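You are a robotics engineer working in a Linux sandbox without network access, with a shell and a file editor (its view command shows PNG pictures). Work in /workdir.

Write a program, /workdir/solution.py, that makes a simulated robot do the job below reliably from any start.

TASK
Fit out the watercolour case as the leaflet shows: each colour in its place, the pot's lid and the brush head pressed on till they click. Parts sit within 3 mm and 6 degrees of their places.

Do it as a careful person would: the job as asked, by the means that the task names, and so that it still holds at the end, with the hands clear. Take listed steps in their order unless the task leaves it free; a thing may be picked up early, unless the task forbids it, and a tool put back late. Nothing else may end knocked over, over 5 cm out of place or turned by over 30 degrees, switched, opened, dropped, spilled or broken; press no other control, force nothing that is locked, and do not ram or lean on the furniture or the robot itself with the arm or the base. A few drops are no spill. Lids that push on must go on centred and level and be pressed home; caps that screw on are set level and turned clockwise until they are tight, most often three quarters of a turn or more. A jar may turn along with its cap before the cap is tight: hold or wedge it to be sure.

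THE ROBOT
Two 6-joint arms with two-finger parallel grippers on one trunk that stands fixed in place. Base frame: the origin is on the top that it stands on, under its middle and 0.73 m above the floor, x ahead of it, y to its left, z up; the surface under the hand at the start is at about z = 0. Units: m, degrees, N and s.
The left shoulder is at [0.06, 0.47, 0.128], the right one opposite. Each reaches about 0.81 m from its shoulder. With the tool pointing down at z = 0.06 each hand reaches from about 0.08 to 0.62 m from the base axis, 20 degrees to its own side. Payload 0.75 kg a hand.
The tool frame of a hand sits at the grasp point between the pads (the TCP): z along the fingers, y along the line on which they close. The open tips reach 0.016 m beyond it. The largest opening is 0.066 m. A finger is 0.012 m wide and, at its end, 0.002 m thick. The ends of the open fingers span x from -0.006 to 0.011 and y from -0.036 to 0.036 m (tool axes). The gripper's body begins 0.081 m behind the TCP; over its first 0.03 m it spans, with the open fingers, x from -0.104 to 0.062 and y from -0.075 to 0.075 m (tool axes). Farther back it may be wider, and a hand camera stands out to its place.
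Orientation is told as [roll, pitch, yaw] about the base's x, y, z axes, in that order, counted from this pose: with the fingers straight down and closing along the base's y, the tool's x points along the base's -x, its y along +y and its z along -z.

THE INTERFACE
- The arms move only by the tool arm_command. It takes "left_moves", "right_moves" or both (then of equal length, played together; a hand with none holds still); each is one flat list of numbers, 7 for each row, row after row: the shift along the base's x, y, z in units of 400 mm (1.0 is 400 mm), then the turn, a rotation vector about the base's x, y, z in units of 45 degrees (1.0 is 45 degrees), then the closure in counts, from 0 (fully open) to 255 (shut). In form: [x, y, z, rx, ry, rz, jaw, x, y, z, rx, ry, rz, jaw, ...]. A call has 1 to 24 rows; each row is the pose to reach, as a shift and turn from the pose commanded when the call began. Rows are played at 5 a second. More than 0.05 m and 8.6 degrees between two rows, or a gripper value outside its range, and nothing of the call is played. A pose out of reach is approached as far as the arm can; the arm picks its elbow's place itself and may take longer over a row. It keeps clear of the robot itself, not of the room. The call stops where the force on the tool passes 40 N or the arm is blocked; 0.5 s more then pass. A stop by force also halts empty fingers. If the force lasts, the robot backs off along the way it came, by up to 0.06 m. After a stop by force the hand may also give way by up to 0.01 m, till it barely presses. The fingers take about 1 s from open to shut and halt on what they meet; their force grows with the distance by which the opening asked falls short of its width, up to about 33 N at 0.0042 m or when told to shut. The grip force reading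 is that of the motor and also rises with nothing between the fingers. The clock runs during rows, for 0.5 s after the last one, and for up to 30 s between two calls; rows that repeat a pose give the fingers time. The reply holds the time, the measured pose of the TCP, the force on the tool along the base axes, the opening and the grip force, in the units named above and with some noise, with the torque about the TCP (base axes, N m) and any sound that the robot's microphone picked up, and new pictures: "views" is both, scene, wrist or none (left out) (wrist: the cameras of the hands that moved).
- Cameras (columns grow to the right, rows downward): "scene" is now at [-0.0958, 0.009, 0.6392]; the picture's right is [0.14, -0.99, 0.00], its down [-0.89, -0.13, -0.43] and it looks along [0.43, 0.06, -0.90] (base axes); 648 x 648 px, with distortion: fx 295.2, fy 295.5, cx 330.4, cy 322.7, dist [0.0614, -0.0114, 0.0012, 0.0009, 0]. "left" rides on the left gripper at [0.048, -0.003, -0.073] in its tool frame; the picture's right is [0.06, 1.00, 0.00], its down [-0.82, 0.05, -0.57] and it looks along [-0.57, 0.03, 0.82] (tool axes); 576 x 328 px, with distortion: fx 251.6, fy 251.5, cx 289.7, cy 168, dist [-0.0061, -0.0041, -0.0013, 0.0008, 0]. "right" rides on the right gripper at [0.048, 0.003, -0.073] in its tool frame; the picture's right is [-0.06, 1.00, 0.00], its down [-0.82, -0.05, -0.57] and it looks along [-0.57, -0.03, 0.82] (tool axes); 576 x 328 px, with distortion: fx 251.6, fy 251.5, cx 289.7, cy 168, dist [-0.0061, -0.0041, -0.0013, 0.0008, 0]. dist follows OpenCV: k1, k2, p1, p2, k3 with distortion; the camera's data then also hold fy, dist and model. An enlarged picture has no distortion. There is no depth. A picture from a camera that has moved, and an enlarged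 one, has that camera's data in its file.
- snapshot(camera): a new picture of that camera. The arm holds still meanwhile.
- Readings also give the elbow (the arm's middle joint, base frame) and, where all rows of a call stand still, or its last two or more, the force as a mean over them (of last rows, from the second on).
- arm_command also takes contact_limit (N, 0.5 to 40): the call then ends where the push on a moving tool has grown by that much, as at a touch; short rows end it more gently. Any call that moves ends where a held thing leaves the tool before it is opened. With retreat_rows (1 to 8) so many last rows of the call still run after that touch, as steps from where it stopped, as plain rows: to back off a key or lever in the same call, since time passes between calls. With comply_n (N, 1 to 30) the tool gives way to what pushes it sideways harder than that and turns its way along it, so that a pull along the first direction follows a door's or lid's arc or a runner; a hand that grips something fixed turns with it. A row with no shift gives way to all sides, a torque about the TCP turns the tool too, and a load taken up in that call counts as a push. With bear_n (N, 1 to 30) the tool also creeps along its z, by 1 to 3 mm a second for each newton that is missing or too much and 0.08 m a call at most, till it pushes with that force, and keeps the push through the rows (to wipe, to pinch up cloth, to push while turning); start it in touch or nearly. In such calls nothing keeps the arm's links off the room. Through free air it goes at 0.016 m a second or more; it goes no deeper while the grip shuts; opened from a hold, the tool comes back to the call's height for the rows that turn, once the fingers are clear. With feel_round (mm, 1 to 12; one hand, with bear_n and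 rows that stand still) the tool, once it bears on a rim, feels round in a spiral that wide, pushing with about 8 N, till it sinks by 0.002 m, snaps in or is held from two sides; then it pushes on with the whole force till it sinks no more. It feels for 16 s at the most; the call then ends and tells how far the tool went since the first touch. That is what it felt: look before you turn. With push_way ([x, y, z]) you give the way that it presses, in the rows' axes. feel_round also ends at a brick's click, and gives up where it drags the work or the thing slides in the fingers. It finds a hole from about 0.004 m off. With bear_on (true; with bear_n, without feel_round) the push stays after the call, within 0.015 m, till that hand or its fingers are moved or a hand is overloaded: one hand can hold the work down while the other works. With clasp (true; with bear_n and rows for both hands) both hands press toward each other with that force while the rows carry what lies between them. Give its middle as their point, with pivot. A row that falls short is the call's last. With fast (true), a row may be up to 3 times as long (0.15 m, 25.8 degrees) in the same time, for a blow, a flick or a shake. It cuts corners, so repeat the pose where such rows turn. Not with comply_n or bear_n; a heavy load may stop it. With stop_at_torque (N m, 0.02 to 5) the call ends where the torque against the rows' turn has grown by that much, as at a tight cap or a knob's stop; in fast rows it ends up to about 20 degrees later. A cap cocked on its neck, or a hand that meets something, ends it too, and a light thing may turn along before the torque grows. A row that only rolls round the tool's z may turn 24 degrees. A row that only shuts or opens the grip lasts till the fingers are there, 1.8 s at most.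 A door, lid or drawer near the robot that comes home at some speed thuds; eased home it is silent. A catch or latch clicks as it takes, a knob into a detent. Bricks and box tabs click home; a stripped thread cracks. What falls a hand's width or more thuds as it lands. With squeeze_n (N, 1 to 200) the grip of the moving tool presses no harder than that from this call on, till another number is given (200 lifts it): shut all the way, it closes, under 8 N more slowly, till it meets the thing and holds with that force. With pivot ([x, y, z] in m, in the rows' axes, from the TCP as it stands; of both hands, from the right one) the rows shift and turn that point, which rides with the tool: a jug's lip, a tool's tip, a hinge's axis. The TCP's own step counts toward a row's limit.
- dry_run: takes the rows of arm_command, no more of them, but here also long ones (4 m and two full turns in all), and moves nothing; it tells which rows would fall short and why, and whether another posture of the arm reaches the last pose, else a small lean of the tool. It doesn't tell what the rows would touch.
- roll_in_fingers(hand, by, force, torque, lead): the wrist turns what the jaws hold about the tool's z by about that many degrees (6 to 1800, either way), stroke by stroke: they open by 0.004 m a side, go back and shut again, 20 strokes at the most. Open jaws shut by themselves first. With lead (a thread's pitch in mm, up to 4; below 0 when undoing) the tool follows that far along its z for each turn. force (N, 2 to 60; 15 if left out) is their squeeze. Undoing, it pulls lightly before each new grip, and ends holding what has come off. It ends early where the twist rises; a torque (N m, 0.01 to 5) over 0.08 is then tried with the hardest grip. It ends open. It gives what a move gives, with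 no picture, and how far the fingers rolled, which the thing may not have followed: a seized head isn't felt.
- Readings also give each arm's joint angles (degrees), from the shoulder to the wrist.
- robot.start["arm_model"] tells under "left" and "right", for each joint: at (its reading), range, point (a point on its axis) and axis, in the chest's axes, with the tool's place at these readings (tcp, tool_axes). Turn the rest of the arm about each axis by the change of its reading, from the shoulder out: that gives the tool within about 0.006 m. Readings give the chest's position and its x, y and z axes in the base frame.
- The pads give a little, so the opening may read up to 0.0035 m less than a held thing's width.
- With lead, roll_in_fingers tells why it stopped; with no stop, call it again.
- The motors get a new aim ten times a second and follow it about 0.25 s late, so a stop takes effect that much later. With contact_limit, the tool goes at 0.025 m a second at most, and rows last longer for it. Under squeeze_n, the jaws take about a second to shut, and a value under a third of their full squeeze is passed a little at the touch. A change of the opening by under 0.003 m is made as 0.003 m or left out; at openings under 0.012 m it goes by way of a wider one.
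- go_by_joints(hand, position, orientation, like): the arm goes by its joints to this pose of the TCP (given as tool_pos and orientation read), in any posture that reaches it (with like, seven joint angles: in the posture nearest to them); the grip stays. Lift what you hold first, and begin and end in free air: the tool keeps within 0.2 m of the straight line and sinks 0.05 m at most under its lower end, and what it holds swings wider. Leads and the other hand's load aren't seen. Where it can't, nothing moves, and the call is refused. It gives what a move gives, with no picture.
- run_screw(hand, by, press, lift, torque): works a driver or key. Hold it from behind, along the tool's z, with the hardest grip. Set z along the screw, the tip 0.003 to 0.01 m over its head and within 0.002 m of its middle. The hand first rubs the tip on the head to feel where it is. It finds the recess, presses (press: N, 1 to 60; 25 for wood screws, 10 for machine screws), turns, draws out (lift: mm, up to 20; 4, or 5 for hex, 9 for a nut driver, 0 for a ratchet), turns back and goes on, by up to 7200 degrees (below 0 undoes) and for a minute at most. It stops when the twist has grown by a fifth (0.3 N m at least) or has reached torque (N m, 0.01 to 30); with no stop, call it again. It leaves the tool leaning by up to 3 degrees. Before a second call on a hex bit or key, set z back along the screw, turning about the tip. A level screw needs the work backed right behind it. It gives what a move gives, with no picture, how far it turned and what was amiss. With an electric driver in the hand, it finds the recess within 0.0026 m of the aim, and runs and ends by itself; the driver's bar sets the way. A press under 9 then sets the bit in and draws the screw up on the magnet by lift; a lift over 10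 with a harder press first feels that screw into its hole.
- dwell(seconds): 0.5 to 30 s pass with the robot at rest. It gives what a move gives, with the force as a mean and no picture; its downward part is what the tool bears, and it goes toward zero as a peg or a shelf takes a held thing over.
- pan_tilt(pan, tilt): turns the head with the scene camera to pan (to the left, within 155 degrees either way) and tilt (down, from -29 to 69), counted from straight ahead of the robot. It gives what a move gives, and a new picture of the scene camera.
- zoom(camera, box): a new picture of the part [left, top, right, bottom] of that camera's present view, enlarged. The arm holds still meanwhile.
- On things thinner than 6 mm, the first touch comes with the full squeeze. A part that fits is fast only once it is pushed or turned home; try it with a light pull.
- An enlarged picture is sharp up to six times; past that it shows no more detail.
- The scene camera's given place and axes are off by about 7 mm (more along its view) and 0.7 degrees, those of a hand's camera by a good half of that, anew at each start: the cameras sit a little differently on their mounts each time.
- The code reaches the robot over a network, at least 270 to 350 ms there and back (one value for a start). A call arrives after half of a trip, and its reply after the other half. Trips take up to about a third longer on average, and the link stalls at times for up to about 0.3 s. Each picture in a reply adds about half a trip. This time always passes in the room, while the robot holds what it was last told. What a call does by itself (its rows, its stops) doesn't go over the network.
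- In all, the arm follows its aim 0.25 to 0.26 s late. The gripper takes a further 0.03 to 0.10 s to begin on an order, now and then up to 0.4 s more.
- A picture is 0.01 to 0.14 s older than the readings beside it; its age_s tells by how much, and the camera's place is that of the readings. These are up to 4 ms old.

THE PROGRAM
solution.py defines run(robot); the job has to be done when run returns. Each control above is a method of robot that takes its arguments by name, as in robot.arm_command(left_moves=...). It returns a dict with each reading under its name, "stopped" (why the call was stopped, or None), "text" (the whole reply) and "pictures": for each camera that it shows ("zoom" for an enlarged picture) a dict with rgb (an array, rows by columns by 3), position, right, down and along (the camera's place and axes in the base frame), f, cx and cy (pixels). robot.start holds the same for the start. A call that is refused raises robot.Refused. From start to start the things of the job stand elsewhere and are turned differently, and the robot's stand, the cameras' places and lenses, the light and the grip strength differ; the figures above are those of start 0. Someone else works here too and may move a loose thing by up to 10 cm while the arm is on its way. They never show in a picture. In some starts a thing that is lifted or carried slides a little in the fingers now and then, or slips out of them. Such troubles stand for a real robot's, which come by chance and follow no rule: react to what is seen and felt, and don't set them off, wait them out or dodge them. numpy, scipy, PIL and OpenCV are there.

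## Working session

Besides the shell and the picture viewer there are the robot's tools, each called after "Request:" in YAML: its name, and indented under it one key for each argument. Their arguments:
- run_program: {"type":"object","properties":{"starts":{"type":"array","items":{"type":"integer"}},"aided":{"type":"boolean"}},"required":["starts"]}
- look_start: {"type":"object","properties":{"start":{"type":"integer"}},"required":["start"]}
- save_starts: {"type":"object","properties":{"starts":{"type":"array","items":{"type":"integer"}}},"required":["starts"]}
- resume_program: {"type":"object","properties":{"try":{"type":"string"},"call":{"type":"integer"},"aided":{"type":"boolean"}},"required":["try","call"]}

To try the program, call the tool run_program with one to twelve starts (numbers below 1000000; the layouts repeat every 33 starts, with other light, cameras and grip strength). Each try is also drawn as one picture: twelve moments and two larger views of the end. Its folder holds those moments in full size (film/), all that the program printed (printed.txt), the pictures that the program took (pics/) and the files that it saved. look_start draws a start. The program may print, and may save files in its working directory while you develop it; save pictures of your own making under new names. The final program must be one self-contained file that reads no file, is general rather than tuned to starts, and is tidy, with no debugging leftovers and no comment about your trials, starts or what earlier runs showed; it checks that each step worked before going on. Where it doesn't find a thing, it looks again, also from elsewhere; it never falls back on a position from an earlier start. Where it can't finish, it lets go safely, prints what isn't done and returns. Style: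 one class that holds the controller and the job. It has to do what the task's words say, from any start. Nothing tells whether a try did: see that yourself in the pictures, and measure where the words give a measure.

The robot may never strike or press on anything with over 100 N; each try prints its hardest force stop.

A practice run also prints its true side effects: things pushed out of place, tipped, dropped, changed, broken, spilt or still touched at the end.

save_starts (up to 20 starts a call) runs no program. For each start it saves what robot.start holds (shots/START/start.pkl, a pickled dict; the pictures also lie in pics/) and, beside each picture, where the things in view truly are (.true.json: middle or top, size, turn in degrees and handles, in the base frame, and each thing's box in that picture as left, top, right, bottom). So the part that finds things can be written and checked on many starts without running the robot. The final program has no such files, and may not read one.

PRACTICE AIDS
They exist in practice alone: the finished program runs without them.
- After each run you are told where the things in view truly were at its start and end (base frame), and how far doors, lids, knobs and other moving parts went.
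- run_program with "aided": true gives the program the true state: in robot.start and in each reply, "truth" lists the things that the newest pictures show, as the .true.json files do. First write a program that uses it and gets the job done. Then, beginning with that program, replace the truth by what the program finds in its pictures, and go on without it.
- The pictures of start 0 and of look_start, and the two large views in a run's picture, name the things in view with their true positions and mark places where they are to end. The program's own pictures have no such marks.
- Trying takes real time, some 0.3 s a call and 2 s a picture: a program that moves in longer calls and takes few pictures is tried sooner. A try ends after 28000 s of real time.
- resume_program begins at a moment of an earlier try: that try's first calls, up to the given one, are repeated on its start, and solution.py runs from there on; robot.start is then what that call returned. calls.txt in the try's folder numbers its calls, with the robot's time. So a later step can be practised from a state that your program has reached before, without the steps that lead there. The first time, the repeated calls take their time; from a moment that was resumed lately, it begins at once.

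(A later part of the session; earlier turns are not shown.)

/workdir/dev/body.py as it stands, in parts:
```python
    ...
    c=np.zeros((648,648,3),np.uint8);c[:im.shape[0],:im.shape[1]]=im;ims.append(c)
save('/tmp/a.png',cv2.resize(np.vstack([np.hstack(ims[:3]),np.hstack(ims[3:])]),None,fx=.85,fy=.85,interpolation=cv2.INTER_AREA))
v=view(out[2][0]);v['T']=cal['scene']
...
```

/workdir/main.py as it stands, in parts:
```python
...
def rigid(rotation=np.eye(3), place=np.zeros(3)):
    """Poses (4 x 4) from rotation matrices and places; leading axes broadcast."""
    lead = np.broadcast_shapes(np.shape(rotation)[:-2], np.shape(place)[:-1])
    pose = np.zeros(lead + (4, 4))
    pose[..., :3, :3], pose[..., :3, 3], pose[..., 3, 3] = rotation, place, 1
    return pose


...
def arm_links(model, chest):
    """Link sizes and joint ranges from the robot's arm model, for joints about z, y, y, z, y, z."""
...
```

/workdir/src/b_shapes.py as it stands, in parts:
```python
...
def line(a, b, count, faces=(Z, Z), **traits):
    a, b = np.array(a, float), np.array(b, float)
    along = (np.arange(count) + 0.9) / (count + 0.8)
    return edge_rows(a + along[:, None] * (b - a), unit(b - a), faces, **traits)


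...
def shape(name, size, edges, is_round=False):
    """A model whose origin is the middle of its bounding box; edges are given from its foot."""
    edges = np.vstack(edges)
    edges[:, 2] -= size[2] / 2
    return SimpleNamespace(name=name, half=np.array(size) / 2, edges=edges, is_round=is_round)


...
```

Request:
run_program:
  starts: [0,1,2]
  aided: true

```text
start 0: the program ran to its end; ended at 176 s after 133 calls; force stops 0; side effects: none; picture: runs/009_start0/film.png
truly, at the start (base frame, m): pan carrier middle [0.512, -0.074, 0.018], turned -91.0 degrees; pan carrier middle [0.185, -0.22, 0.013], turned -91.0 degrees; yellow paint pan middle [0.213, 0.203, 0.019], turned 167.0 degrees; orange paint pan middle [0.177, 0.283, 0.007], turned 138.0 degrees; red paint pan middle [0.3, 0.349, 0.019], turned -46.0 degrees; pink paint pan middle [0.394, 0.52, 0.007], turned -74.0 degrees; purple paint pan middle [0.209, 0.091, 0.019], turned 162.0 degrees; blue paint pan middle [0.259, 0.456, 0.019], turned -21.0 degrees; teal paint pan middle [0.226, 0.272, 0.019], turned 163.0 degrees; green paint pan middle [0.545, 0.379, 0.007], turned 55.0 degrees; beige paint pan middle [0.32, 0.455, 0.019], turned 7.0 degrees; brown paint pan middle [0.464, 0.502, 0.014], turned -58.0 degrees; grey paint pan middle [0.539, 0.423, 0.01], turned 154.0 degrees; black paint pan middle [0.388, 0.455, 0.019], turned 28.0 degrees; mixing dish middle [0.372, -0.171, 0.021], turned 10.0 degrees; blotting block middle [0.28, -0.168, 0.023], turned 167.0 degrees
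truly, at the end (base frame, m): pan carrier middle [0.512, -0.074, 0.018], turned -91.0 degrees; pan carrier middle [0.185, -0.22, 0.013], turned -91.0 degrees; yellow paint pan middle [0.213, 0.203, 0.019], turned 167.0 degrees; orange paint pan middle [0.177, 0.283, 0.007], turned 138.0 degrees; red paint pan middle [0.3, 0.349, 0.019], turned -46.0 degrees; pink paint pan middle [0.394, 0.52, 0.007], turned -74.0 degrees; purple paint pan middle [0.209, 0.091, 0.019], turned 162.0 degrees; blue paint pan middle [0.259, 0.456, 0.019], turned -21.0 degrees; teal paint pan middle [0.226, 0.272, 0.019], turned 163.0 degrees; green paint pan middle [0.545, 0.379, 0.007], turned 55.0 degrees; beige paint pan middle [0.32, 0.455, 0.019], turned 7.0 degrees; brown paint pan middle [0.464, 0.502, 0.014], turned -58.0 degrees; grey paint pan middle [0.539, 0.423, 0.01], turned 154.0 degrees; black paint pan middle [0.388, 0.455, 0.019], turned 28.0 degrees; mixing dish middle [0.372, -0.171, 0.021], turned 10.0 degrees; blotting block middle [0.28, -0.168, 0.023], turned 167.0 degrees
t: 1.5
left_tool_pos: [0.3763, 0.1339, 0.1317]
left_orientation: [1.2, 1.1, -0.4]
left_contact_force: [-6.4, 6.9, -2.4]
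left_moment: [0.05, 0.04, -0.05]
left_width: 0.0661
left_grip_force: 0.2
left_joint angles: [46.7, 22.8, 0.0, 76.8, 0.1, 82.1, 46.2]
left_elbow: [0.1769, 0.3451, 0.381]
right_tool_pos: [0.3948, -0.4689, 0.2023]
right_orientation: [-0.1, 1.2, 0.5]
right_contact_force: [-2.2, 0.6, -0.3]
right_moment: [-0.04, -0.1, 0.0]
right_width: 0.0661
right_grip_force: 0.1
right_joint angles: [0.3, -3.7, 0.0, 99.3, -0.1, 85.6, -0.2]
right_elbow: [0.0999, -0.4701, 0.431]
chest position: [0.0001, 0.0002, 0.1281]
chest axes: [[1.0, 0.0, 0.0], [0.0, 1.0, 0.0], [0.0, 0.0, 1.0]]
head pan, tilt: [8.0, 64.5]

start 1: the program ran to its end; ended at 167 s after 133 calls; force stops 0; side effects: none; picture: runs/009_start1/film.png
truly, at the start (base frame, m): pan carrier middle [0.471, -0.199, 0.018], turned 82.0 degrees; pan carrier middle [0.405, -0.183, 0.018], turned -90.0 degrees; yellow paint pan middle [0.34, 0.5, 0.015], turned -145.0 degrees; orange paint pan middle [0.205, 0.328, 0.019], turned 159.0 degrees; red paint pan middle [0.539, 0.415, 0.007], turned 172.0 degrees; pink paint pan middle [0.242, 0.513, 0.007], turned 30.0 degrees; purple paint pan middle [0.389, 0.467, 0.019], turned 173.0 degrees; blue paint pan middle [0.389, 0.349, 0.019], turned -96.0 degrees; teal paint pan middle [0.221, 0.396, 0.019], turned 170.0 degrees; green paint pan middle [0.291, 0.453, 0.019], turned 76.0 degrees; beige paint pan middle [0.324, 0.26, 0.019], turned 42.0 degrees; brown paint pan middle [0.435, 0.471, 0.019], turned 10.0 degrees; grey paint pan middle [0.49, 0.406, 0.019], turned 25.0 degrees; black paint pan middle [0.163, 0.222, 0.007], turned 93.0 degrees; mixing dish middle [0.32, -0.135, 0.021], turned -169.0 degrees; blotting block middle [0.206, 0.141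, 0.023], turned -31.0 degrees
truly, at the end (base frame, m): pan carrier middle [0.471, -0.199, 0.018], turned 82.0 degrees; pan carrier middle [0.405, -0.183, 0.018], turned -90.0 degrees; yellow paint pan middle [0.34, 0.5, 0.015], turned -145.0 degrees; orange paint pan middle [0.205, 0.328, 0.019], turned 159.0 degrees; red paint pan middle [0.539, 0.415, 0.007], turned 172.0 degrees; pink paint pan middle [0.242, 0.513, 0.007], turned 30.0 degrees; purple paint pan middle [0.389, 0.467, 0.019], turned 173.0 degrees; blue paint pan middle [0.389, 0.349, 0.019], turned -96.0 degrees; teal paint pan middle [0.221, 0.396, 0.019], turned 170.0 degrees; green paint pan middle [0.291, 0.453, 0.019], turned 76.0 degrees; beige paint pan middle [0.324, 0.26, 0.019], turned 42.0 degrees; brown paint pan middle [0.435, 0.471, 0.019], turned 10.0 degrees; grey paint pan middle [0.49, 0.406, 0.019], turned 25.0 degrees; black paint pan middle [0.163, 0.222, 0.007], turned 93.0 degrees; mixing dish middle [0.32, -0.135, 0.021], turned -169.0 degrees; blotting block middle [0.206, 0.141, 0.023], turned -31.0 degrees
t: 1.4
left_tool_pos: [0.377, 0.1346, 0.1321]
left_orientation: [1.0, 1.1, -0.2]
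left_contact_force: [-5.7, 6.8, -1.2]
left_moment: [0.03, 0.03, -0.04]
left_width: 0.0659
left_grip_force: 0.1
left_joint angles: [46.5, 22.7, 0.0, 76.9, 0.2, 81.9, 46.3]
left_elbow: [0.1779, 0.3459, 0.382]
right_tool_pos: [0.2865, -0.0094, 0.2265]
right_orientation: [-1.3, 0.6, 0.6]
right_contact_force: [-0.1, -0.6, -0.7]
right_moment: [-0.08, 0.06, -0.01]
right_width: 0.0659
right_grip_force: 0.1
right_joint angles: [63.8, 39.8, 0.0, 29.5, 0.0, 112.2, 63.2]
right_elbow: [0.1652, -0.2568, 0.3199]
chest position: [-0.0, -0.0, 0.1283]
chest axes: [[1.0, 0.0, 0.0], [0.0, 1.0, 0.0], [0.0, 0.0, 1.0]]
head pan, tilt: [12.6, 58.7]

start 2: the program ran to its end; ended at 173 s after 133 calls; force stops 0; side effects: none; picture: runs/009_start2/film.png
truly, at the start (base frame, m): pan carrier middle [0.522, -0.249, 0.018], turned 26.0 degrees; pan carrier middle [0.391, -0.242, 0.018], turned -98.0 degrees; yellow paint pan middle [0.457, 0.3, 0.019], turned -40.0 degrees; orange paint pan middle [0.525, 0.485, 0.017], turned -108.0 degrees; red paint pan middle [0.356, 0.498, 0.015], turned -180.0 degrees; pink paint pan middle [0.187, 0.346, 0.013], turned 114.0 degrees; purple paint pan middle [0.372, 0.285, 0.019], turned -78.0 degrees; blue paint pan middle [0.34, 0.438, 0.019], turned 152.0 degrees; teal paint pan middle [0.242, 0.514, 0.007], turned 128.0 degrees; green paint pan middle [0.418, 0.362, 0.019], turned -16.0 degrees; beige paint pan middle [0.209, 0.085, 0.019], turned 9.0 degrees; brown paint pan middle [0.202, 0.206, 0.019], turned 28.0 degrees; grey paint pan middle [0.159, 0.264, 0.007], turned -117.0 degrees; black paint pan middle [0.393, 0.546, 0.007], turned -142.0 degrees; mixing dish middle [0.32, -0.104, 0.021], turned -147.0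 degrees; blotting block middle [0.175, -0.162, 0.017], turned -167.0 degrees
truly, at the end (base frame, m): pan carrier middle [0.522, -0.249, 0.018], turned 26.0 degrees; pan carrier middle [0.391, -0.242, 0.018], turned -98.0 degrees; yellow paint pan middle [0.457, 0.3, 0.019], turned -40.0 degrees; orange paint pan middle [0.525, 0.485, 0.017], turned -108.0 degrees; red paint pan middle [0.356, 0.498, 0.015], turned -180.0 degrees; pink paint pan middle [0.187, 0.346, 0.013], turned 114.0 degrees; purple paint pan middle [0.372, 0.285, 0.019], turned -78.0 degrees; blue paint pan middle [0.34, 0.438, 0.019], turned 152.0 degrees; teal paint pan middle [0.242, 0.514, 0.007], turned 128.0 degrees; green paint pan middle [0.418, 0.362, 0.019], turned -16.0 degrees; beige paint pan middle [0.209, 0.085, 0.019], turned 9.0 degrees; brown paint pan middle [0.202, 0.206, 0.019], turned 28.0 degrees; grey paint pan middle [0.159, 0.264, 0.007], turned -117.0 degrees; black paint pan middle [0.393, 0.546, 0.007], turned -142.0 degrees; mixing dish middle [0.32, -0.104, 0.021], turned -147.0 degrees; blotting block middle [0.175, -0.162, 0.017], turned -167.0 degrees
t: 1.6
left_tool_pos: [0.3774, 0.1347, 0.1314]
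left_orientation: [1.4, 1.3, -0.3]
left_contact_force: [-6.1, 5.6, -1.7]
left_moment: [0.04, -0.01, -0.12]
left_width: 0.0659
left_grip_force: 0.1
left_joint angles: [46.6, 23.1, 0.0, 76.3, 0.0, 82.5, 46.2]
left_elbow: [0.1789, 0.345, 0.3799]
right_tool_pos: [0.2867, -0.0127, 0.2283]
right_orientation: [-1.3, 0.5, 0.6]
right_contact_force: [-4.9, -12.4, -5.9]
right_moment: [0.02, 0.02, 0.01]
right_width: 0.0659
right_grip_force: 0.1
right_joint angles: [63.7, 38.4, 0.0, 31.7, -0.1, 111.3, 63.0]
right_elbow: [0.1631, -0.261, 0.326]
chest position: [0.0001, -0.0, 0.128]
chest axes: [[1.0, 0.0, 0.0], [0.0, 1.0, 0.0], [0.0, 0.0, 1.0]]
head pan, tilt: [10.3, 62.1]
```

```bash
cd /workdir; cat > dev/plot.py <<'E'
import numpy as np,cv2
COL=[(200,0,0),(0,150,0),(0,0,220),(200,120,0),(150,0,150),(0,150,150),(0,0,0)]
def plot(series,title='',size=(420,300),lines=True,lim=None):
    W,H=size;im=np.full((H,W,3),255,np.uint8)
    xs=np.concatenate([np.asarray(s[0],float) for s in series]);ys=np.concatenate([np.asarray(s[1],float) for s in series])
    x0,x1,y0,y1=lim or (xs.min(),xs.max()+1e-9,ys.min(),ys.max()+1e-9)
    f=lambda x,y:(int(35+(x-x0)/(x1-x0)*(W-45)),int(H-20-(y-y0)/(y1-y0)*(H-40)))
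    for t in np.linspace(y0,y1,5):
        cv2.line(im,f(x0,t),f(x1,t),(220,220,220));cv2.putText(im,f'{t:.3g}',(0,f(x0,t)[1]),0,.35,(0,0,0))
    for t in np.linspace(x0,x1,5):
        cv2.line(im,f(t,y0),f(t,y1),(220,220,220));cv2.putText(im,f'{t:.3g}',(f(t,y0)[0]-10,H-5),0,.35,(0,0,0))
    for i,(x,y) in enumerate(series):
        P=[f(a,b) for a,b in zip(x,y)]
        for p in P:cv2.circle(im,p,2,COL[i%7][::-1],-1)
        if lines:cv2.polylines(im,[np.array(P)],False,COL[i%7][::-1])
    cv2.putText(im,title,(40,12),0,.45,(0,0,0));return im
def sheet(ims,cols,path='/tmp/a.png'):
    H=max(i.shape[0] for i in ims);W=max(i.shape[1] for i in ims)
    ims=[np.pad(i,((0,H-i.shape[0]),(0,W-i.shape[1]),(0,0))) for i in ims]
    while len(ims)%cols:ims.append(ims[0]*0)
    cv2.imwrite(path,np.vstack([np.hstack(ims[i:i+cols]) for i in range(0,len(ims),cols)]))
E
python - <<'E'
import pickle,numpy as np,sys
sys.path.insert(0,'dev');from plot import *
np.set_printoptions(precision=2,suppress=True,linewidth=170)
Ls=[pickle.load(open(f'runs/009_start{i}/log.pkl','rb')) for i in range(3)]
ims=[]
for j in range(6):
    ims.append(plot([([np.degrees(e[1][j]-L[0][1][j]) for e in L if e[0]=='stair'],[np.degrees(e[2][j]-L[0][1][j]) for e in L if e[0]=='stair']) for L in Ls],f'stair j{j}'))
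for j in range(6):
    S=[]
    L=Ls[0]
    for t in('ramp1','ramp3','ramp8'):
        k=[i for i,e in enumerate(L) if e[0]==t]
        S.append(([np.degrees(L[i][1][j]-L[i-1][2][j]) for i in k],[np.degrees(L[i][1][j]-L[i][2][j]) for i in k]))
    ims.append(plot(S,f'lag vs (cmd - prev q) j{j}',lines=False))
sheet(ims,3)
E
```

```text
(no output)
```

View /tmp/a.png

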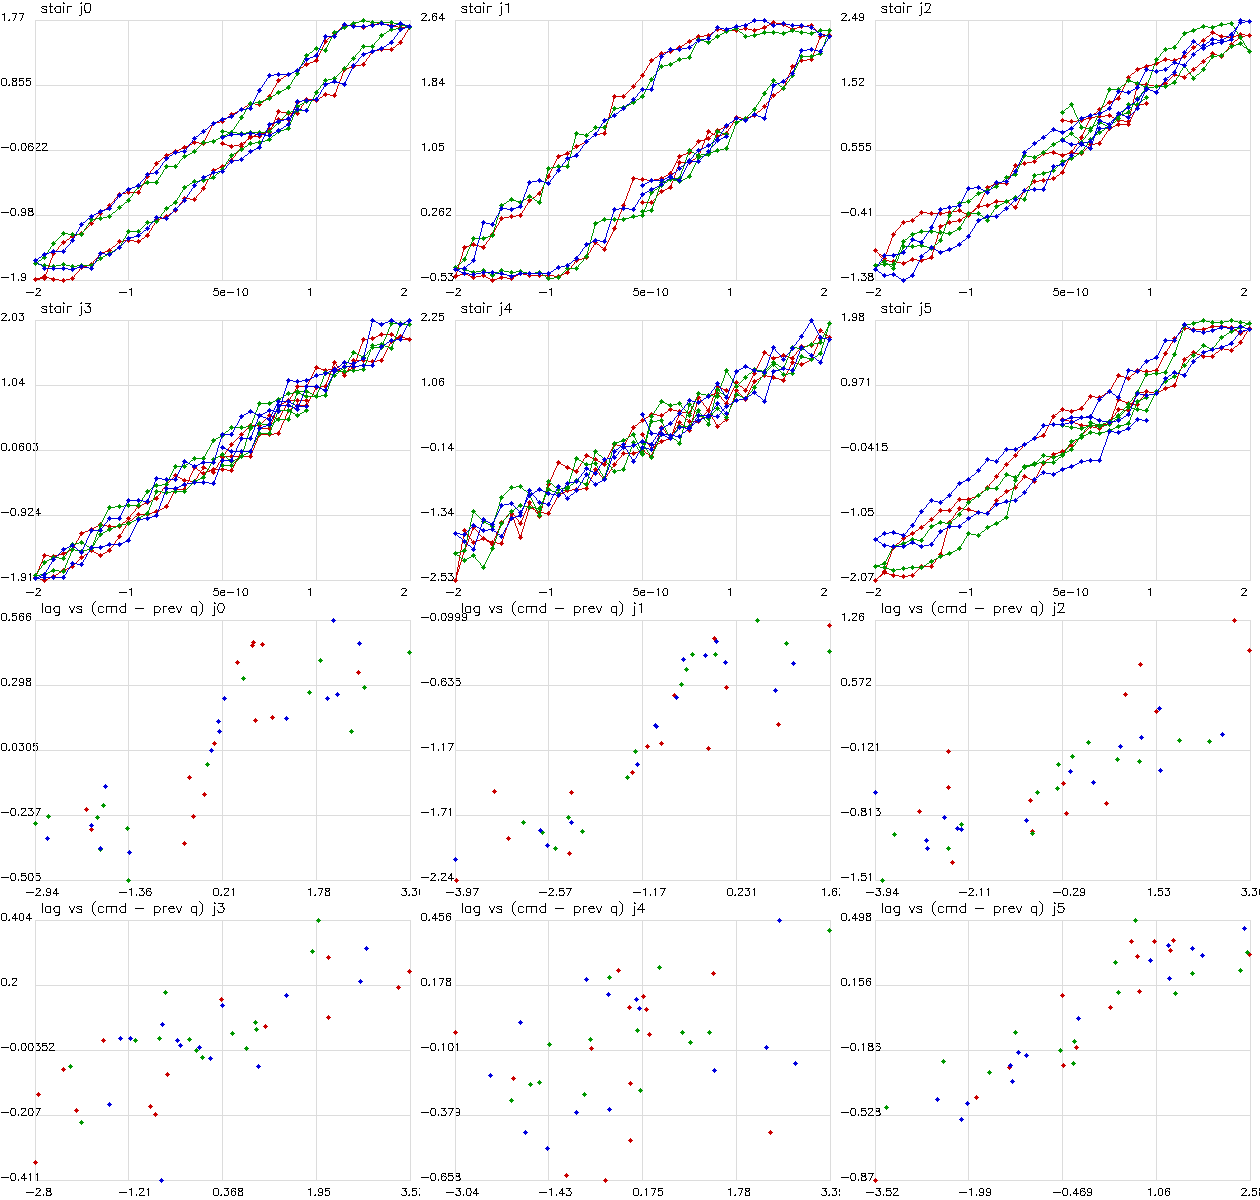

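```bash
cd /workdir; cat > solution.py <<'E'
import sys,pickle
sys.path.insert(0,'/workdir')
from main import *
DOWN=np.diag([-1.,1,-1])
np.set_printoptions(precision=2,suppress=True,linewidth=170)
def run(robot):
    s=robot.start;h='left';L=arm_links(s['arm_model'][h],s['chest position'])
    def rd(r): return rigid(Rotation.from_euler('xyz',r[h+'_orientation'],degrees=True).as_matrix()@DOWN,1000*np.array(r[h+'_tool_pos']))
    def show(t,r): print(t,r['t'],1000*np.array(r['left_tool_pos']),r['left_orientation'],r['left_joint angles'],r['left_contact_force'],r.get('left_mean force'),r['stopped'])
    def mv(d,n=1,hold=0,**k):
        rows=[]
        for i in range(n+hold):rows+=list(np.array(d)*min(1,(i+1)/n)/400)+[0,0,0,255]
        return robot.arm_command(left_moves=[float(x) for x in rows],views='none',**k)
    r=robot.go_by_joints(hand=h,position=[.38,.28,.06],orientation=[0,0,0]);show('abs',r)
    for i in range(8):show('dwell',robot.dwell(seconds=0.5))
    for i in range(8):show('zero',mv([0,0,0]))
    for i in range(4):show('dwell',robot.dwell(seconds=3))
    show('down',mv([0,0,-18],2))
    for i in range(14):show('step',mv([0,0,-2],1,1))
    show('up',mv([0,0,46],3))
    r=mv([0,0,-50],10,contact_limit=6);show('touch',r);print(r['text'][:400],[k for k in r])
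    show('zero',mv([0,0,0]));show('zero',mv([0,0,0]))
    show('up',mv([0,0,20],3))
    r=mv([0,0,-12],3);show('down',r)
    r=mv([0,0,0],8,bear_n=8);show('bear',r);print(r['text'][:400],[k for k in r])
    show('zero',mv([0,0,0]));show('zero',mv([0,0,0]))
    r=mv([0,0,0],4,bear_n=8,feel_round=3);show('feel',r);print(r['text'][:400],[k for k in r])
    show('zero',mv([0,0,0]))
    show('up',mv([0,0,20],3))
E
```

```text
(no output)
```

Request:
run_program:
  starts: [0]
  aided: true

```text
start 0: the program ran to its end; ended at 90 s after 48 calls; force stops 1, the hardest at 42 N; side effects: none; picture: runs/010_start0/film.png
truly, at the start (base frame, m): pan carrier middle [0.512, -0.074, 0.018], turned -91.0 degrees; pan carrier middle [0.185, -0.22, 0.013], turned -91.0 degrees; yellow paint pan middle [0.213, 0.203, 0.019], turned 167.0 degrees; orange paint pan middle [0.177, 0.283, 0.007], turned 138.0 degrees; red paint pan middle [0.3, 0.349, 0.019], turned -46.0 degrees; pink paint pan middle [0.394, 0.52, 0.007], turned -74.0 degrees; purple paint pan middle [0.209, 0.091, 0.019], turned 162.0 degrees; blue paint pan middle [0.259, 0.456, 0.019], turned -21.0 degrees; teal paint pan middle [0.226, 0.272, 0.019], turned 163.0 degrees; green paint pan middle [0.545, 0.379, 0.007], turned 55.0 degrees; beige paint pan middle [0.32, 0.455, 0.019], turned 7.0 degrees; brown paint pan middle [0.464, 0.502, 0.014], turned -58.0 degrees; grey paint pan middle [0.539, 0.423, 0.01], turned 154.0 degrees; black paint pan middle [0.388, 0.455, 0.019], turned 28.0 degrees; mixing dish middle [0.372, -0.171, 0.021], turned 10.0 degrees; blotting block middle [0.28, -0.168, 0.023], turned 167.0 degrees
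truly, at the end (base frame, m): pan carrier middle [0.512, -0.074, 0.018], turned -91.0 degrees; pan carrier middle [0.185, -0.22, 0.013], turned -91.0 degrees; yellow paint pan middle [0.213, 0.203, 0.019], turned 167.0 degrees; orange paint pan middle [0.177, 0.283, 0.007], turned 138.0 degrees; red paint pan middle [0.3, 0.349, 0.019], turned -47.0 degrees; pink paint pan middle [0.394, 0.52, 0.007], turned -74.0 degrees; purple paint pan middle [0.209, 0.091, 0.019], turned 162.0 degrees; blue paint pan middle [0.259, 0.456, 0.019], turned -21.0 degrees; teal paint pan middle [0.226, 0.272, 0.019], turned 163.0 degrees; green paint pan middle [0.545, 0.379, 0.007], turned 55.0 degrees; beige paint pan middle [0.32, 0.455, 0.019], turned 7.0 degrees; brown paint pan middle [0.464, 0.502, 0.014], turned -58.0 degrees; grey paint pan middle [0.539, 0.423, 0.01], turned 154.0 degrees; black paint pan middle [0.388, 0.455, 0.019], turned 28.0 degrees; mixing dish middle [0.372, -0.171, 0.021], turned 10.0 degrees; blotting block middle [0.28, -0.168, 0.023], turned 167.0 degrees
0.36, 0.38, 9.08] None
t: 67.8
left_tool_pos: [0.3835, 0.2794, 0.0284]
left_orientation: [-0.5, -1.0, 0.0]
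left_contact_force: [-0.1, 0.2, 8.2]
left_mean force: [-0.36, 0.38, 9.08]
left_moment: [-0.01, 0.01, 0.0]
left_width: 0.0
left_grip_force: 0.0
left_joint angles: [30.6, 13.8, 0.0, 112.4, -0.1, 52.8, 30.6]
left_elbow: [0.171, 0.4041, 0.4052]
right_tool_pos: [0.3953, -0.4685, 0.2021]
right_orientation: [0.0, 1.2, 0.5 ['stopped', 'text', 't', 'left_tool_pos', 'left_orientation', 'left_contact_force', 'left_mean force', 'left_moment', 'left_width', 'left_grip_force', 'left_joint angles', 'left_elbow', 'right_tool_pos', 'right_orientation', 'right_contact_force', 'right_mean force', 'right_moment', 'right_width', 'right_grip_force', 'right_joint angles', 'right_elbow', "left joints allow a turn about the tool's z of", 'chest position', 'chest axes', 'head pan, tilt', 'stops so far', 'truth', 'pictures']
zero 68.9 [383.5 279.4  28.4] [-0.5, -1.0, 0.0] [30.6, 13.8, 0.0, 112.4, -0.1, 52.8, 30.6] [1.0, 0.3, 7.7] [-0.12, 0.25, 7.49] None
zero 69.9 [383.5 279.4  28.4] [-0.5, -1.0, 0.0] [30.6, 13.8, 0.0, 112.4, -0.1, 52.8, 30.6] [0.6, 0.5, 6.7] [0.21, -0.13, 7.22] None
feel 87.1 [382.6 280.2  28.8] [-1.0, -2.1, 1.1] [30.6, 13.0, 0.0, 113.6, -0.3, 51.2, 31.8] [7.2, -1.2, 8.4] [-0.45, 0.26, 10.27] None
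t: 87.1
left_tool_pos: [0.3826, 0.2802, 0.0288]
left_orientation: [-1.0, -2.1, 1.1]
left_contact_force: [7.2, -1.2, 8.4]
left_mean force: [-0.45, 0.26, 10.27]
left_moment: [0.02, -0.11, 0.03]
left_width: 0.0
left_grip_force: 0.1
left_joint angles: [30.6, 13.0, 0.0, 113.6, -0.3, 51.2, 31.8]
left_elbow: [0.1679, 0.4059, 0.4071]
right_tool_pos: [0.3953, -0.4685, 0.2021]
right_orientation: [0.0, 1.2,  ['stopped', 'text', 't', 'left_tool_pos', 'left_orientation', 'left_contact_force', 'left_mean force', 'left_moment', 'left_width', 'left_grip_force', 'left_joint angles', 'left_elbow', 'right_tool_pos', 'right_orientation', 'right_contact_force', 'right_mean force', 'right_moment', 'right_width', 'right_grip_force', 'right_joint angles', 'right_elbow', "left joints allow a turn about the tool's z of", 'the left tool went since the first touch', 'chest position', 'chest axes', 'head pan, tilt', 'stops so far', 'truth', 'pictures']
zero 88.1 [382.1 280.2  28.7] [-0.9, -2.0, 1.0] [30.7, 13.0, 0.0, 113.6, -0.3, 51.3, 31.8] [4.6, -1.0, 7.4] [5.94, -0.05, 8.17] None
up 89.6 [369.6 281.9  34.6] [0.3, 0.6, 0.3] [31.3, 12.0, 0.0, 113.6, 0.1, 55.1, 31.5] [1.3, -1.3, -4.0] None None
```

```bash
cd /workdir; cat runs/010_start0/printed.txt
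```

```text
abs 1.7 [380.7 282.4  58.5] [0.3, 0.3, -0.1] [30.4, 10.9, 0.0, 109.8, 0.0, 59.8, 30.3] [1.1, 0.2, 2.2] None None
dwell 3.0 [380.5 282.4  58.1] [0.3, 0.4, -0.1] [30.4, 10.9, 0.0, 109.9, 0.0, 59.7, 30.3] [0.7, -0.5, 1.8] [1.06, 0.15, 2.72] None
dwell 4.4 [380.  282.3  58. ] [0.3, 0.4, -0.1] [30.4, 10.9, 0.0, 109.9, 0.0, 59.7, 30.3] [1.2, 0.4, 2.6] [1.21, 0.34, 2.71] None
dwell 5.7 [379.8 282.4  57.7] [0.3, 0.4, -0.1] [30.4, 10.9, 0.0, 110.0, 0.0, 59.7, 30.3] [0.6, -0.2, 2.3] [1.33, 0.18, 2.52] None
dwell 7.0 [379.6 282.4  57.5] [0.3, 0.5, -0.1] [30.4, 10.9, 0.0, 110.0, 0.0, 59.7, 30.3] [0.0, 0.6, 2.7] [0.58, 0.27, 2.41] None
dwell 8.3 [379.6 282.5  57.2] [0.4, 0.5, -0.1] [30.4, 10.9, 0.0, 110.0, 0.0, 59.7, 30.3] [0.6, -0.1, 0.9] [0.46, 0.65, 2.28] None
dwell 9.6 [379.5 282.6  57.1] [0.4, 0.5, -0.1] [30.4, 11.0, 0.0, 110.0, 0.0, 59.7, 30.3] [0.6, 0.4, 2.0] [0.23, 0.31, 2.09] None
dwell 10.9 [379.3 282.6  56.9] [0.4, 0.6, -0.1] [30.5, 11.0, 0.0, 110.1, 0.0, 59.7, 30.3] [0.2, 0.8, 1.8] [0.42, 0.55, 1.89] None
dwell 12.3 [379.2 282.6  56.7] [0.4, 0.6, -0.1] [30.5, 11.0, 0.0, 110.1, 0.0, 59.7, 30.3] [1.1, 0.8, 1.1] [0.05, 0.39, 1.71] None
zero 14.2 [379.1 282.4  56.3] [0.4, 0.6, -0.1] [30.5, 11.0, 0.0, 110.1, 0.0, 59.6, 30.3] [-0.7, 0.8, 1.8] [-0.37, 1.07, 1.56] None
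zero 15.4 [379.  282.4  56.3] [0.4, 0.6, -0.1] [30.5, 11.0, 0.0, 110.1, 0.0, 59.6, 30.3] [-1.1, 1.4, 0.7] [-1.3, 1.01, 1.17] None
zero 16.4 [378.9 282.4  56.2] [0.4, 0.6, -0.1] [30.5, 11.0, 0.0, 110.1, 0.0, 59.6, 30.3] [1.2, -0.1, 2.4] [-0.06, 0.72, 1.27] None
zero 17.4 [378.8 282.5  56. ] [0.4, 0.6, -0.1] [30.5, 11.1, 0.0, 110.1, 0.0, 59.6, 30.3] [1.4, -0.8, 1.2] [0.98, -0.23, 1.51] None
zero 18.5 [378.7 282.5  55.9] [0.4, 0.7, -0.1] [30.5, 11.1, 0.0, 110.1, 0.0, 59.6, 30.3] [1.3, -0.5, 1.0] [0.96, -0.35, 1.49] None
zero 19.5 [378.6 282.5  55.8] [0.4, 0.7, -0.1] [30.5, 11.1, 0.0, 110.2, 0.0, 59.6, 30.3] [0.5, -0.6, 1.5] [0.79, -0.04, 1.56] None
zero 20.7 [378.5 282.4  55.7] [0.4, 0.7, -0.1] [30.5, 11.1, 0.0, 110.2, 0.0, 59.6, 30.3] [-0.1, 0.0, 0.7] [0.51, -0.12, 1.5] None
zero 21.8 [378.4 282.5  55.6] [0.4, 0.7, -0.1] [30.5, 11.1, 0.0, 110.2, 0.0, 59.6, 30.3] [0.1, 0.5, 0.5] [0.46, -0.13, 1.23] None
dwell 25.6 [378.1 282.5  55.3] [0.4, 0.8, -0.1] [30.5, 11.1, 0.0, 110.2, 0.0, 59.6, 30.4] [0.6, 0.0, 1.2] [0.31, 0.04, 1.08] None
dwell 29.5 [378.  282.3  55.2] [0.4, 0.8, -0.1] [30.5, 11.1, 0.0, 110.2, 0.0, 59.6, 30.4] [-0.7, 1.4, 0.7] [-0.51, 0.52, 0.89] None
dwell 33.3 [377.9 282.2  55.1] [0.5, 0.8, -0.1] [30.5, 11.1, 0.0, 110.2, 0.1, 59.6, 30.4] [0.0, 0.7, 0.4] [-0.84, 0.85, 0.82] None
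dwell 37.1 [377.8 282.2  54.9] [0.5, 0.8, -0.1] [30.6, 11.2, 0.0, 110.3, 0.1, 59.6, 30.4] [-0.5, -0.3, 0.6] [-0.63, 0.93, 0.62] None
down 38.4 [379.1 281.4  40.5] [0.2, 0.3, -0.1] [30.5, 12.6, 0.0, 111.4, 0.1, 56.4, 30.4] [1.3, 0.9, 3.3] None None
step 39.6 [379.1 281.4  38.8] [0.2, 0.4, -0.1] [30.6, 12.7, 0.0, 111.5, 0.1, 56.2, 30.4] [1.1, -1.3, 2.3] None None
step 40.9 [378.9 281.7  36.3] [0.2, 0.4, -0.1] [30.6, 13.0, 0.0, 111.7, 0.1, 55.8, 30.4] [0.5, -0.4, 2.7] None None
step 42.1 [379.2 281.5  34.6] [0.2, 0.4, -0.1] [30.6, 13.2, 0.0, 111.8, 0.1, 55.4, 30.4] [1.3, -0.4, 3.2] None None
step 43.4 [379.  281.4  32.9] [0.2, 0.4, -0.1] [30.6, 13.4, 0.0, 112.0, 0.1, 55.1, 30.4] [1.3, 0.1, 2.4] None None
step 44.7 [379.  281.2  30.4] [0.2, 0.4, -0.1] [30.6, 13.7, 0.0, 112.0, 0.1, 54.8, 30.4] [0.5, 0.7, 1.9] None None
step 46.0 [379.7 281.   28.6] [0.2, 0.3, -0.1] [30.6, 13.9, 0.0, 112.1, 0.1, 54.3, 30.4] [1.1, -0.6, 5.6] None None
step 47.2 [379.7 281.   28.6] [0.2, 0.3, -0.1] [30.6, 13.9, 0.0, 112.1, 0.1, 54.3, 30.4] [-0.1, 0.9, 9.1] None None
step 48.5 [379.7 281.   28.5] [0.1, 0.3, -0.1] [30.6, 13.9, 0.0, 112.2, 0.1, 54.3, 30.4] [-1.5, 2.3, 15.8] None None
step 49.7 [379.7 281.   28.5] [0.1, 0.3, -0.1] [30.6, 13.9, 0.0, 112.2, 0.0, 54.2, 30.4] [-2.4, 2.5, 18.9] None None
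step 51.0 [379.9 280.9  28.5] [0.1, 0.2, -0.1] [30.6, 13.9, 0.0, 112.2, 0.0, 54.1, 30.4] [-2.7, 2.2, 20.2] None None
step 52.2 [379.9 280.9  28.5] [0.0, 0.0, -0.1] [30.6, 13.8, 0.0, 112.4, 0.0, 53.8, 30.4] [-6.2, 4.6, 24.2] None None
step 53.4 [379.9 280.9  28.5] [0.0, 0.0, -0.1] [30.6, 13.8, 0.0, 112.4, 0.0, 53.8, 30.4] [-5.7, 5.7, 28.4] None None
step 54.7 [380.  280.9  28.4] [0.0, -0.1, -0.1] [30.6, 13.8, 0.0, 112.4, 0.0, 53.7, 30.4] [-9.1, 5.6, 32.8] None None
step 56.2 [381.  282.2  28.6] [0.2, -0.3, -0.2] [30.5, 13.7, 0.0, 112.5, -0.3, 53.7, 30.5] [-0.7, 1.3, 0.5] None stopped in row 2 (left hand): the force on the tool passed its limit at 42 N (the readings are from after the stop); the commanded pose is now the measured one
up 57.6 [378.2 283.7  68.8] [0.8, 0.7, -0.1] [30.5, 9.8, 0.0, 109.2, -0.3, 62.1, 30.5] [-0.7, 0.3, -3.5] None None
touch 60.4 [383.2 280.5  29.8] [-0.2, -1.0, -0.1] [30.5, 13.7, 0.0, 112.3, -0.3, 53.1, 30.6] [0.9, 0.1, 2.8] None None
t: 60.4
left_tool_pos: [0.3832, 0.2805, 0.0298]
left_orientation: [-0.2, -1.0, -0.1]
left_contact_force: [0.9, 0.1, 2.8]
left_moment: [0.05, 0.05, -0.09]
left_width: 0.0
left_grip_force: 0.0
left_joint angles: [30.5, 13.7, 0.0, 112.3, -0.3, 53.1, 30.6]
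left_elbow: [0.1709, 0.4051, 0.4051]
right_tool_pos: [0.3953, -0.4687, 0.2023]
right_orientation: [0.0, 1.2, 0.5]
right_contact_force: [-1.5, 0.0,  ['stopped', 'text', 't', 'left_tool_pos', 'left_orientation', 'left_contact_force', 'left_moment', 'left_width', 'left_grip_force', 'left_joint angles', 'left_elbow', 'right_tool_pos', 'right_orientation', 'right_contact_force', 'right_moment', 'right_width', 'right_grip_force', 'right_joint angles', 'right_elbow', "left joints allow a turn about the tool's z of", 'chest position', 'chest axes', 'head pan, tilt', 'stops so far', 'truth', 'pictures']
zero 61.5 [383.1 280.5  29.6] [-0.2, -0.9, -0.1] [30.5, 13.7, 0.0, 112.3, -0.3, 53.1, 30.6] [1.4, 0.1, 2.8] [1.52, 0.28, 2.77] None
zero 62.5 [382.9 280.6  29.4] [-0.2, -0.9, -0.1] [30.6, 13.7, 0.0, 112.3, -0.3, 53.1, 30.6] [1.8, 0.1, 2.9] [1.16, -0.06, 2.13] None
up 63.9 [377.8 282.8  37.5] [0.6, 0.8, 0.0] [30.6, 12.9, 0.0, 111.6, -0.1, 56.5, 30.6] [-0.4, -0.3, -5.0] None None
down 65.3 [383.1 279.4  36.6] [-0.4, -0.8, 0.0] [30.6, 12.9, 0.0, 111.8, -0.1, 54.5, 30.6] [0.3, -1.4, 3.3] None None
bear 67.8 [383.5 279.4  28.4] [-0.5, -1.0, 0.0] [30.6, 13.8, 0.0, 112.4, -0.1, 52.8, 30.6] [-0.1, 0.2, 8.2] [-0.36, 0.38, 9.08] None
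t: 67.8
left_tool_pos: [0.3835, 0.2794, 0.0284]
left_orientation: [-0.5, -1.0, 0.0]
left_contact_force: [-0.1, 0.2, 8.2]
left_mean force: [-0.36, 0.38, 9.08]
left_moment: [-0.01, 0.01, 0.0]
left_width: 0.0
left_grip_force: 0.0
left_joint angles: [30.6, 13.8, 0.0, 112.4, -0.1, 52.8, 30.6]
left_elbow: [0.171, 0.4041, 0.4052]
right_tool_pos: [0.3953, -0.4685, 0.2021]
right_orientation: [0.0, 1.2, 0.5 ['stopped', 'text', 't', 'left_tool_pos', 'left_orientation', 'left_contact_force', 'left_mean force', 'left_moment', 'left_width', 'left_grip_force', 'left_joint angles', 'left_elbow', 'right_tool_pos', 'right_orientation', 'right_contact_force', 'right_mean force', 'right_moment', 'right_width', 'right_grip_force', 'right_joint angles', 'right_elbow', "left joints allow a turn about the tool's z of", 'chest position', 'chest axes', 'head pan, tilt', 'stops so far', 'truth', 'pictures']
zero 68.9 [383.5 279.4  28.4] [-0.5, -1.0, 0.0] [30.6, 13.8, 0.0, 112.4, -0.1, 52.8, 30.6] [1.0, 0.3, 7.7] [-0.12, 0.25, 7.49] None
zero 69.9 [383.5 279.4  28.4] [-0.5, -1.0, 0.0] [30.6, 13.8, 0.0, 112.4, -0.1, 52.8, 30.6] [0.6, 0.5, 6.7] [0.21, -0.13, 7.22] None
feel 87.1 [382.6 280.2  28.8] [-1.0, -2.1, 1.1] [30.6, 13.0, 0.0, 113.6, -0.3, 51.2, 31.8] [7.2, -1.2, 8.4] [-0.45, 0.26, 10.27] None
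t: 87.1
left_tool_pos: [0.3826, 0.2802, 0.0288]
left_orientation: [-1.0, -2.1, 1.1]
left_contact_force: [7.2, -1.2, 8.4]
left_mean force: [-0.45, 0.26, 10.27]
left_moment: [0.02, -0.11, 0.03]
left_width: 0.0
left_grip_force: 0.1
left_joint angles: [30.6, 13.0, 0.0, 113.6, -0.3, 51.2, 31.8]
left_elbow: [0.1679, 0.4059, 0.4071]
right_tool_pos: [0.3953, -0.4685, 0.2021]
right_orientation: [0.0, 1.2,  ['stopped', 'text', 't', 'left_tool_pos', 'left_orientation', 'left_contact_force', 'left_mean force', 'left_moment', 'left_width', 'left_grip_force', 'left_joint angles', 'left_elbow', 'right_tool_pos', 'right_orientation', 'right_contact_force', 'right_mean force', 'right_moment', 'right_width', 'right_grip_force', 'right_joint angles', 'right_elbow', "left joints allow a turn about the tool's z of", 'the left tool went since the first touch', 'chest position', 'chest axes', 'head pan, tilt', 'stops so far', 'truth', 'pictures']
zero 88.1 [382.1 280.2  28.7] [-0.9, -2.0, 1.0] [30.7, 13.0, 0.0, 113.6, -0.3, 51.3, 31.8] [4.6, -1.0, 7.4] [5.94, -0.05, 8.17] None
up 89.6 [369.6 281.9  34.6] [0.3, 0.6, 0.3] [31.3, 12.0, 0.0, 113.6, 0.1, 55.1, 31.5] [1.3, -1.3, -4.0] None None
```

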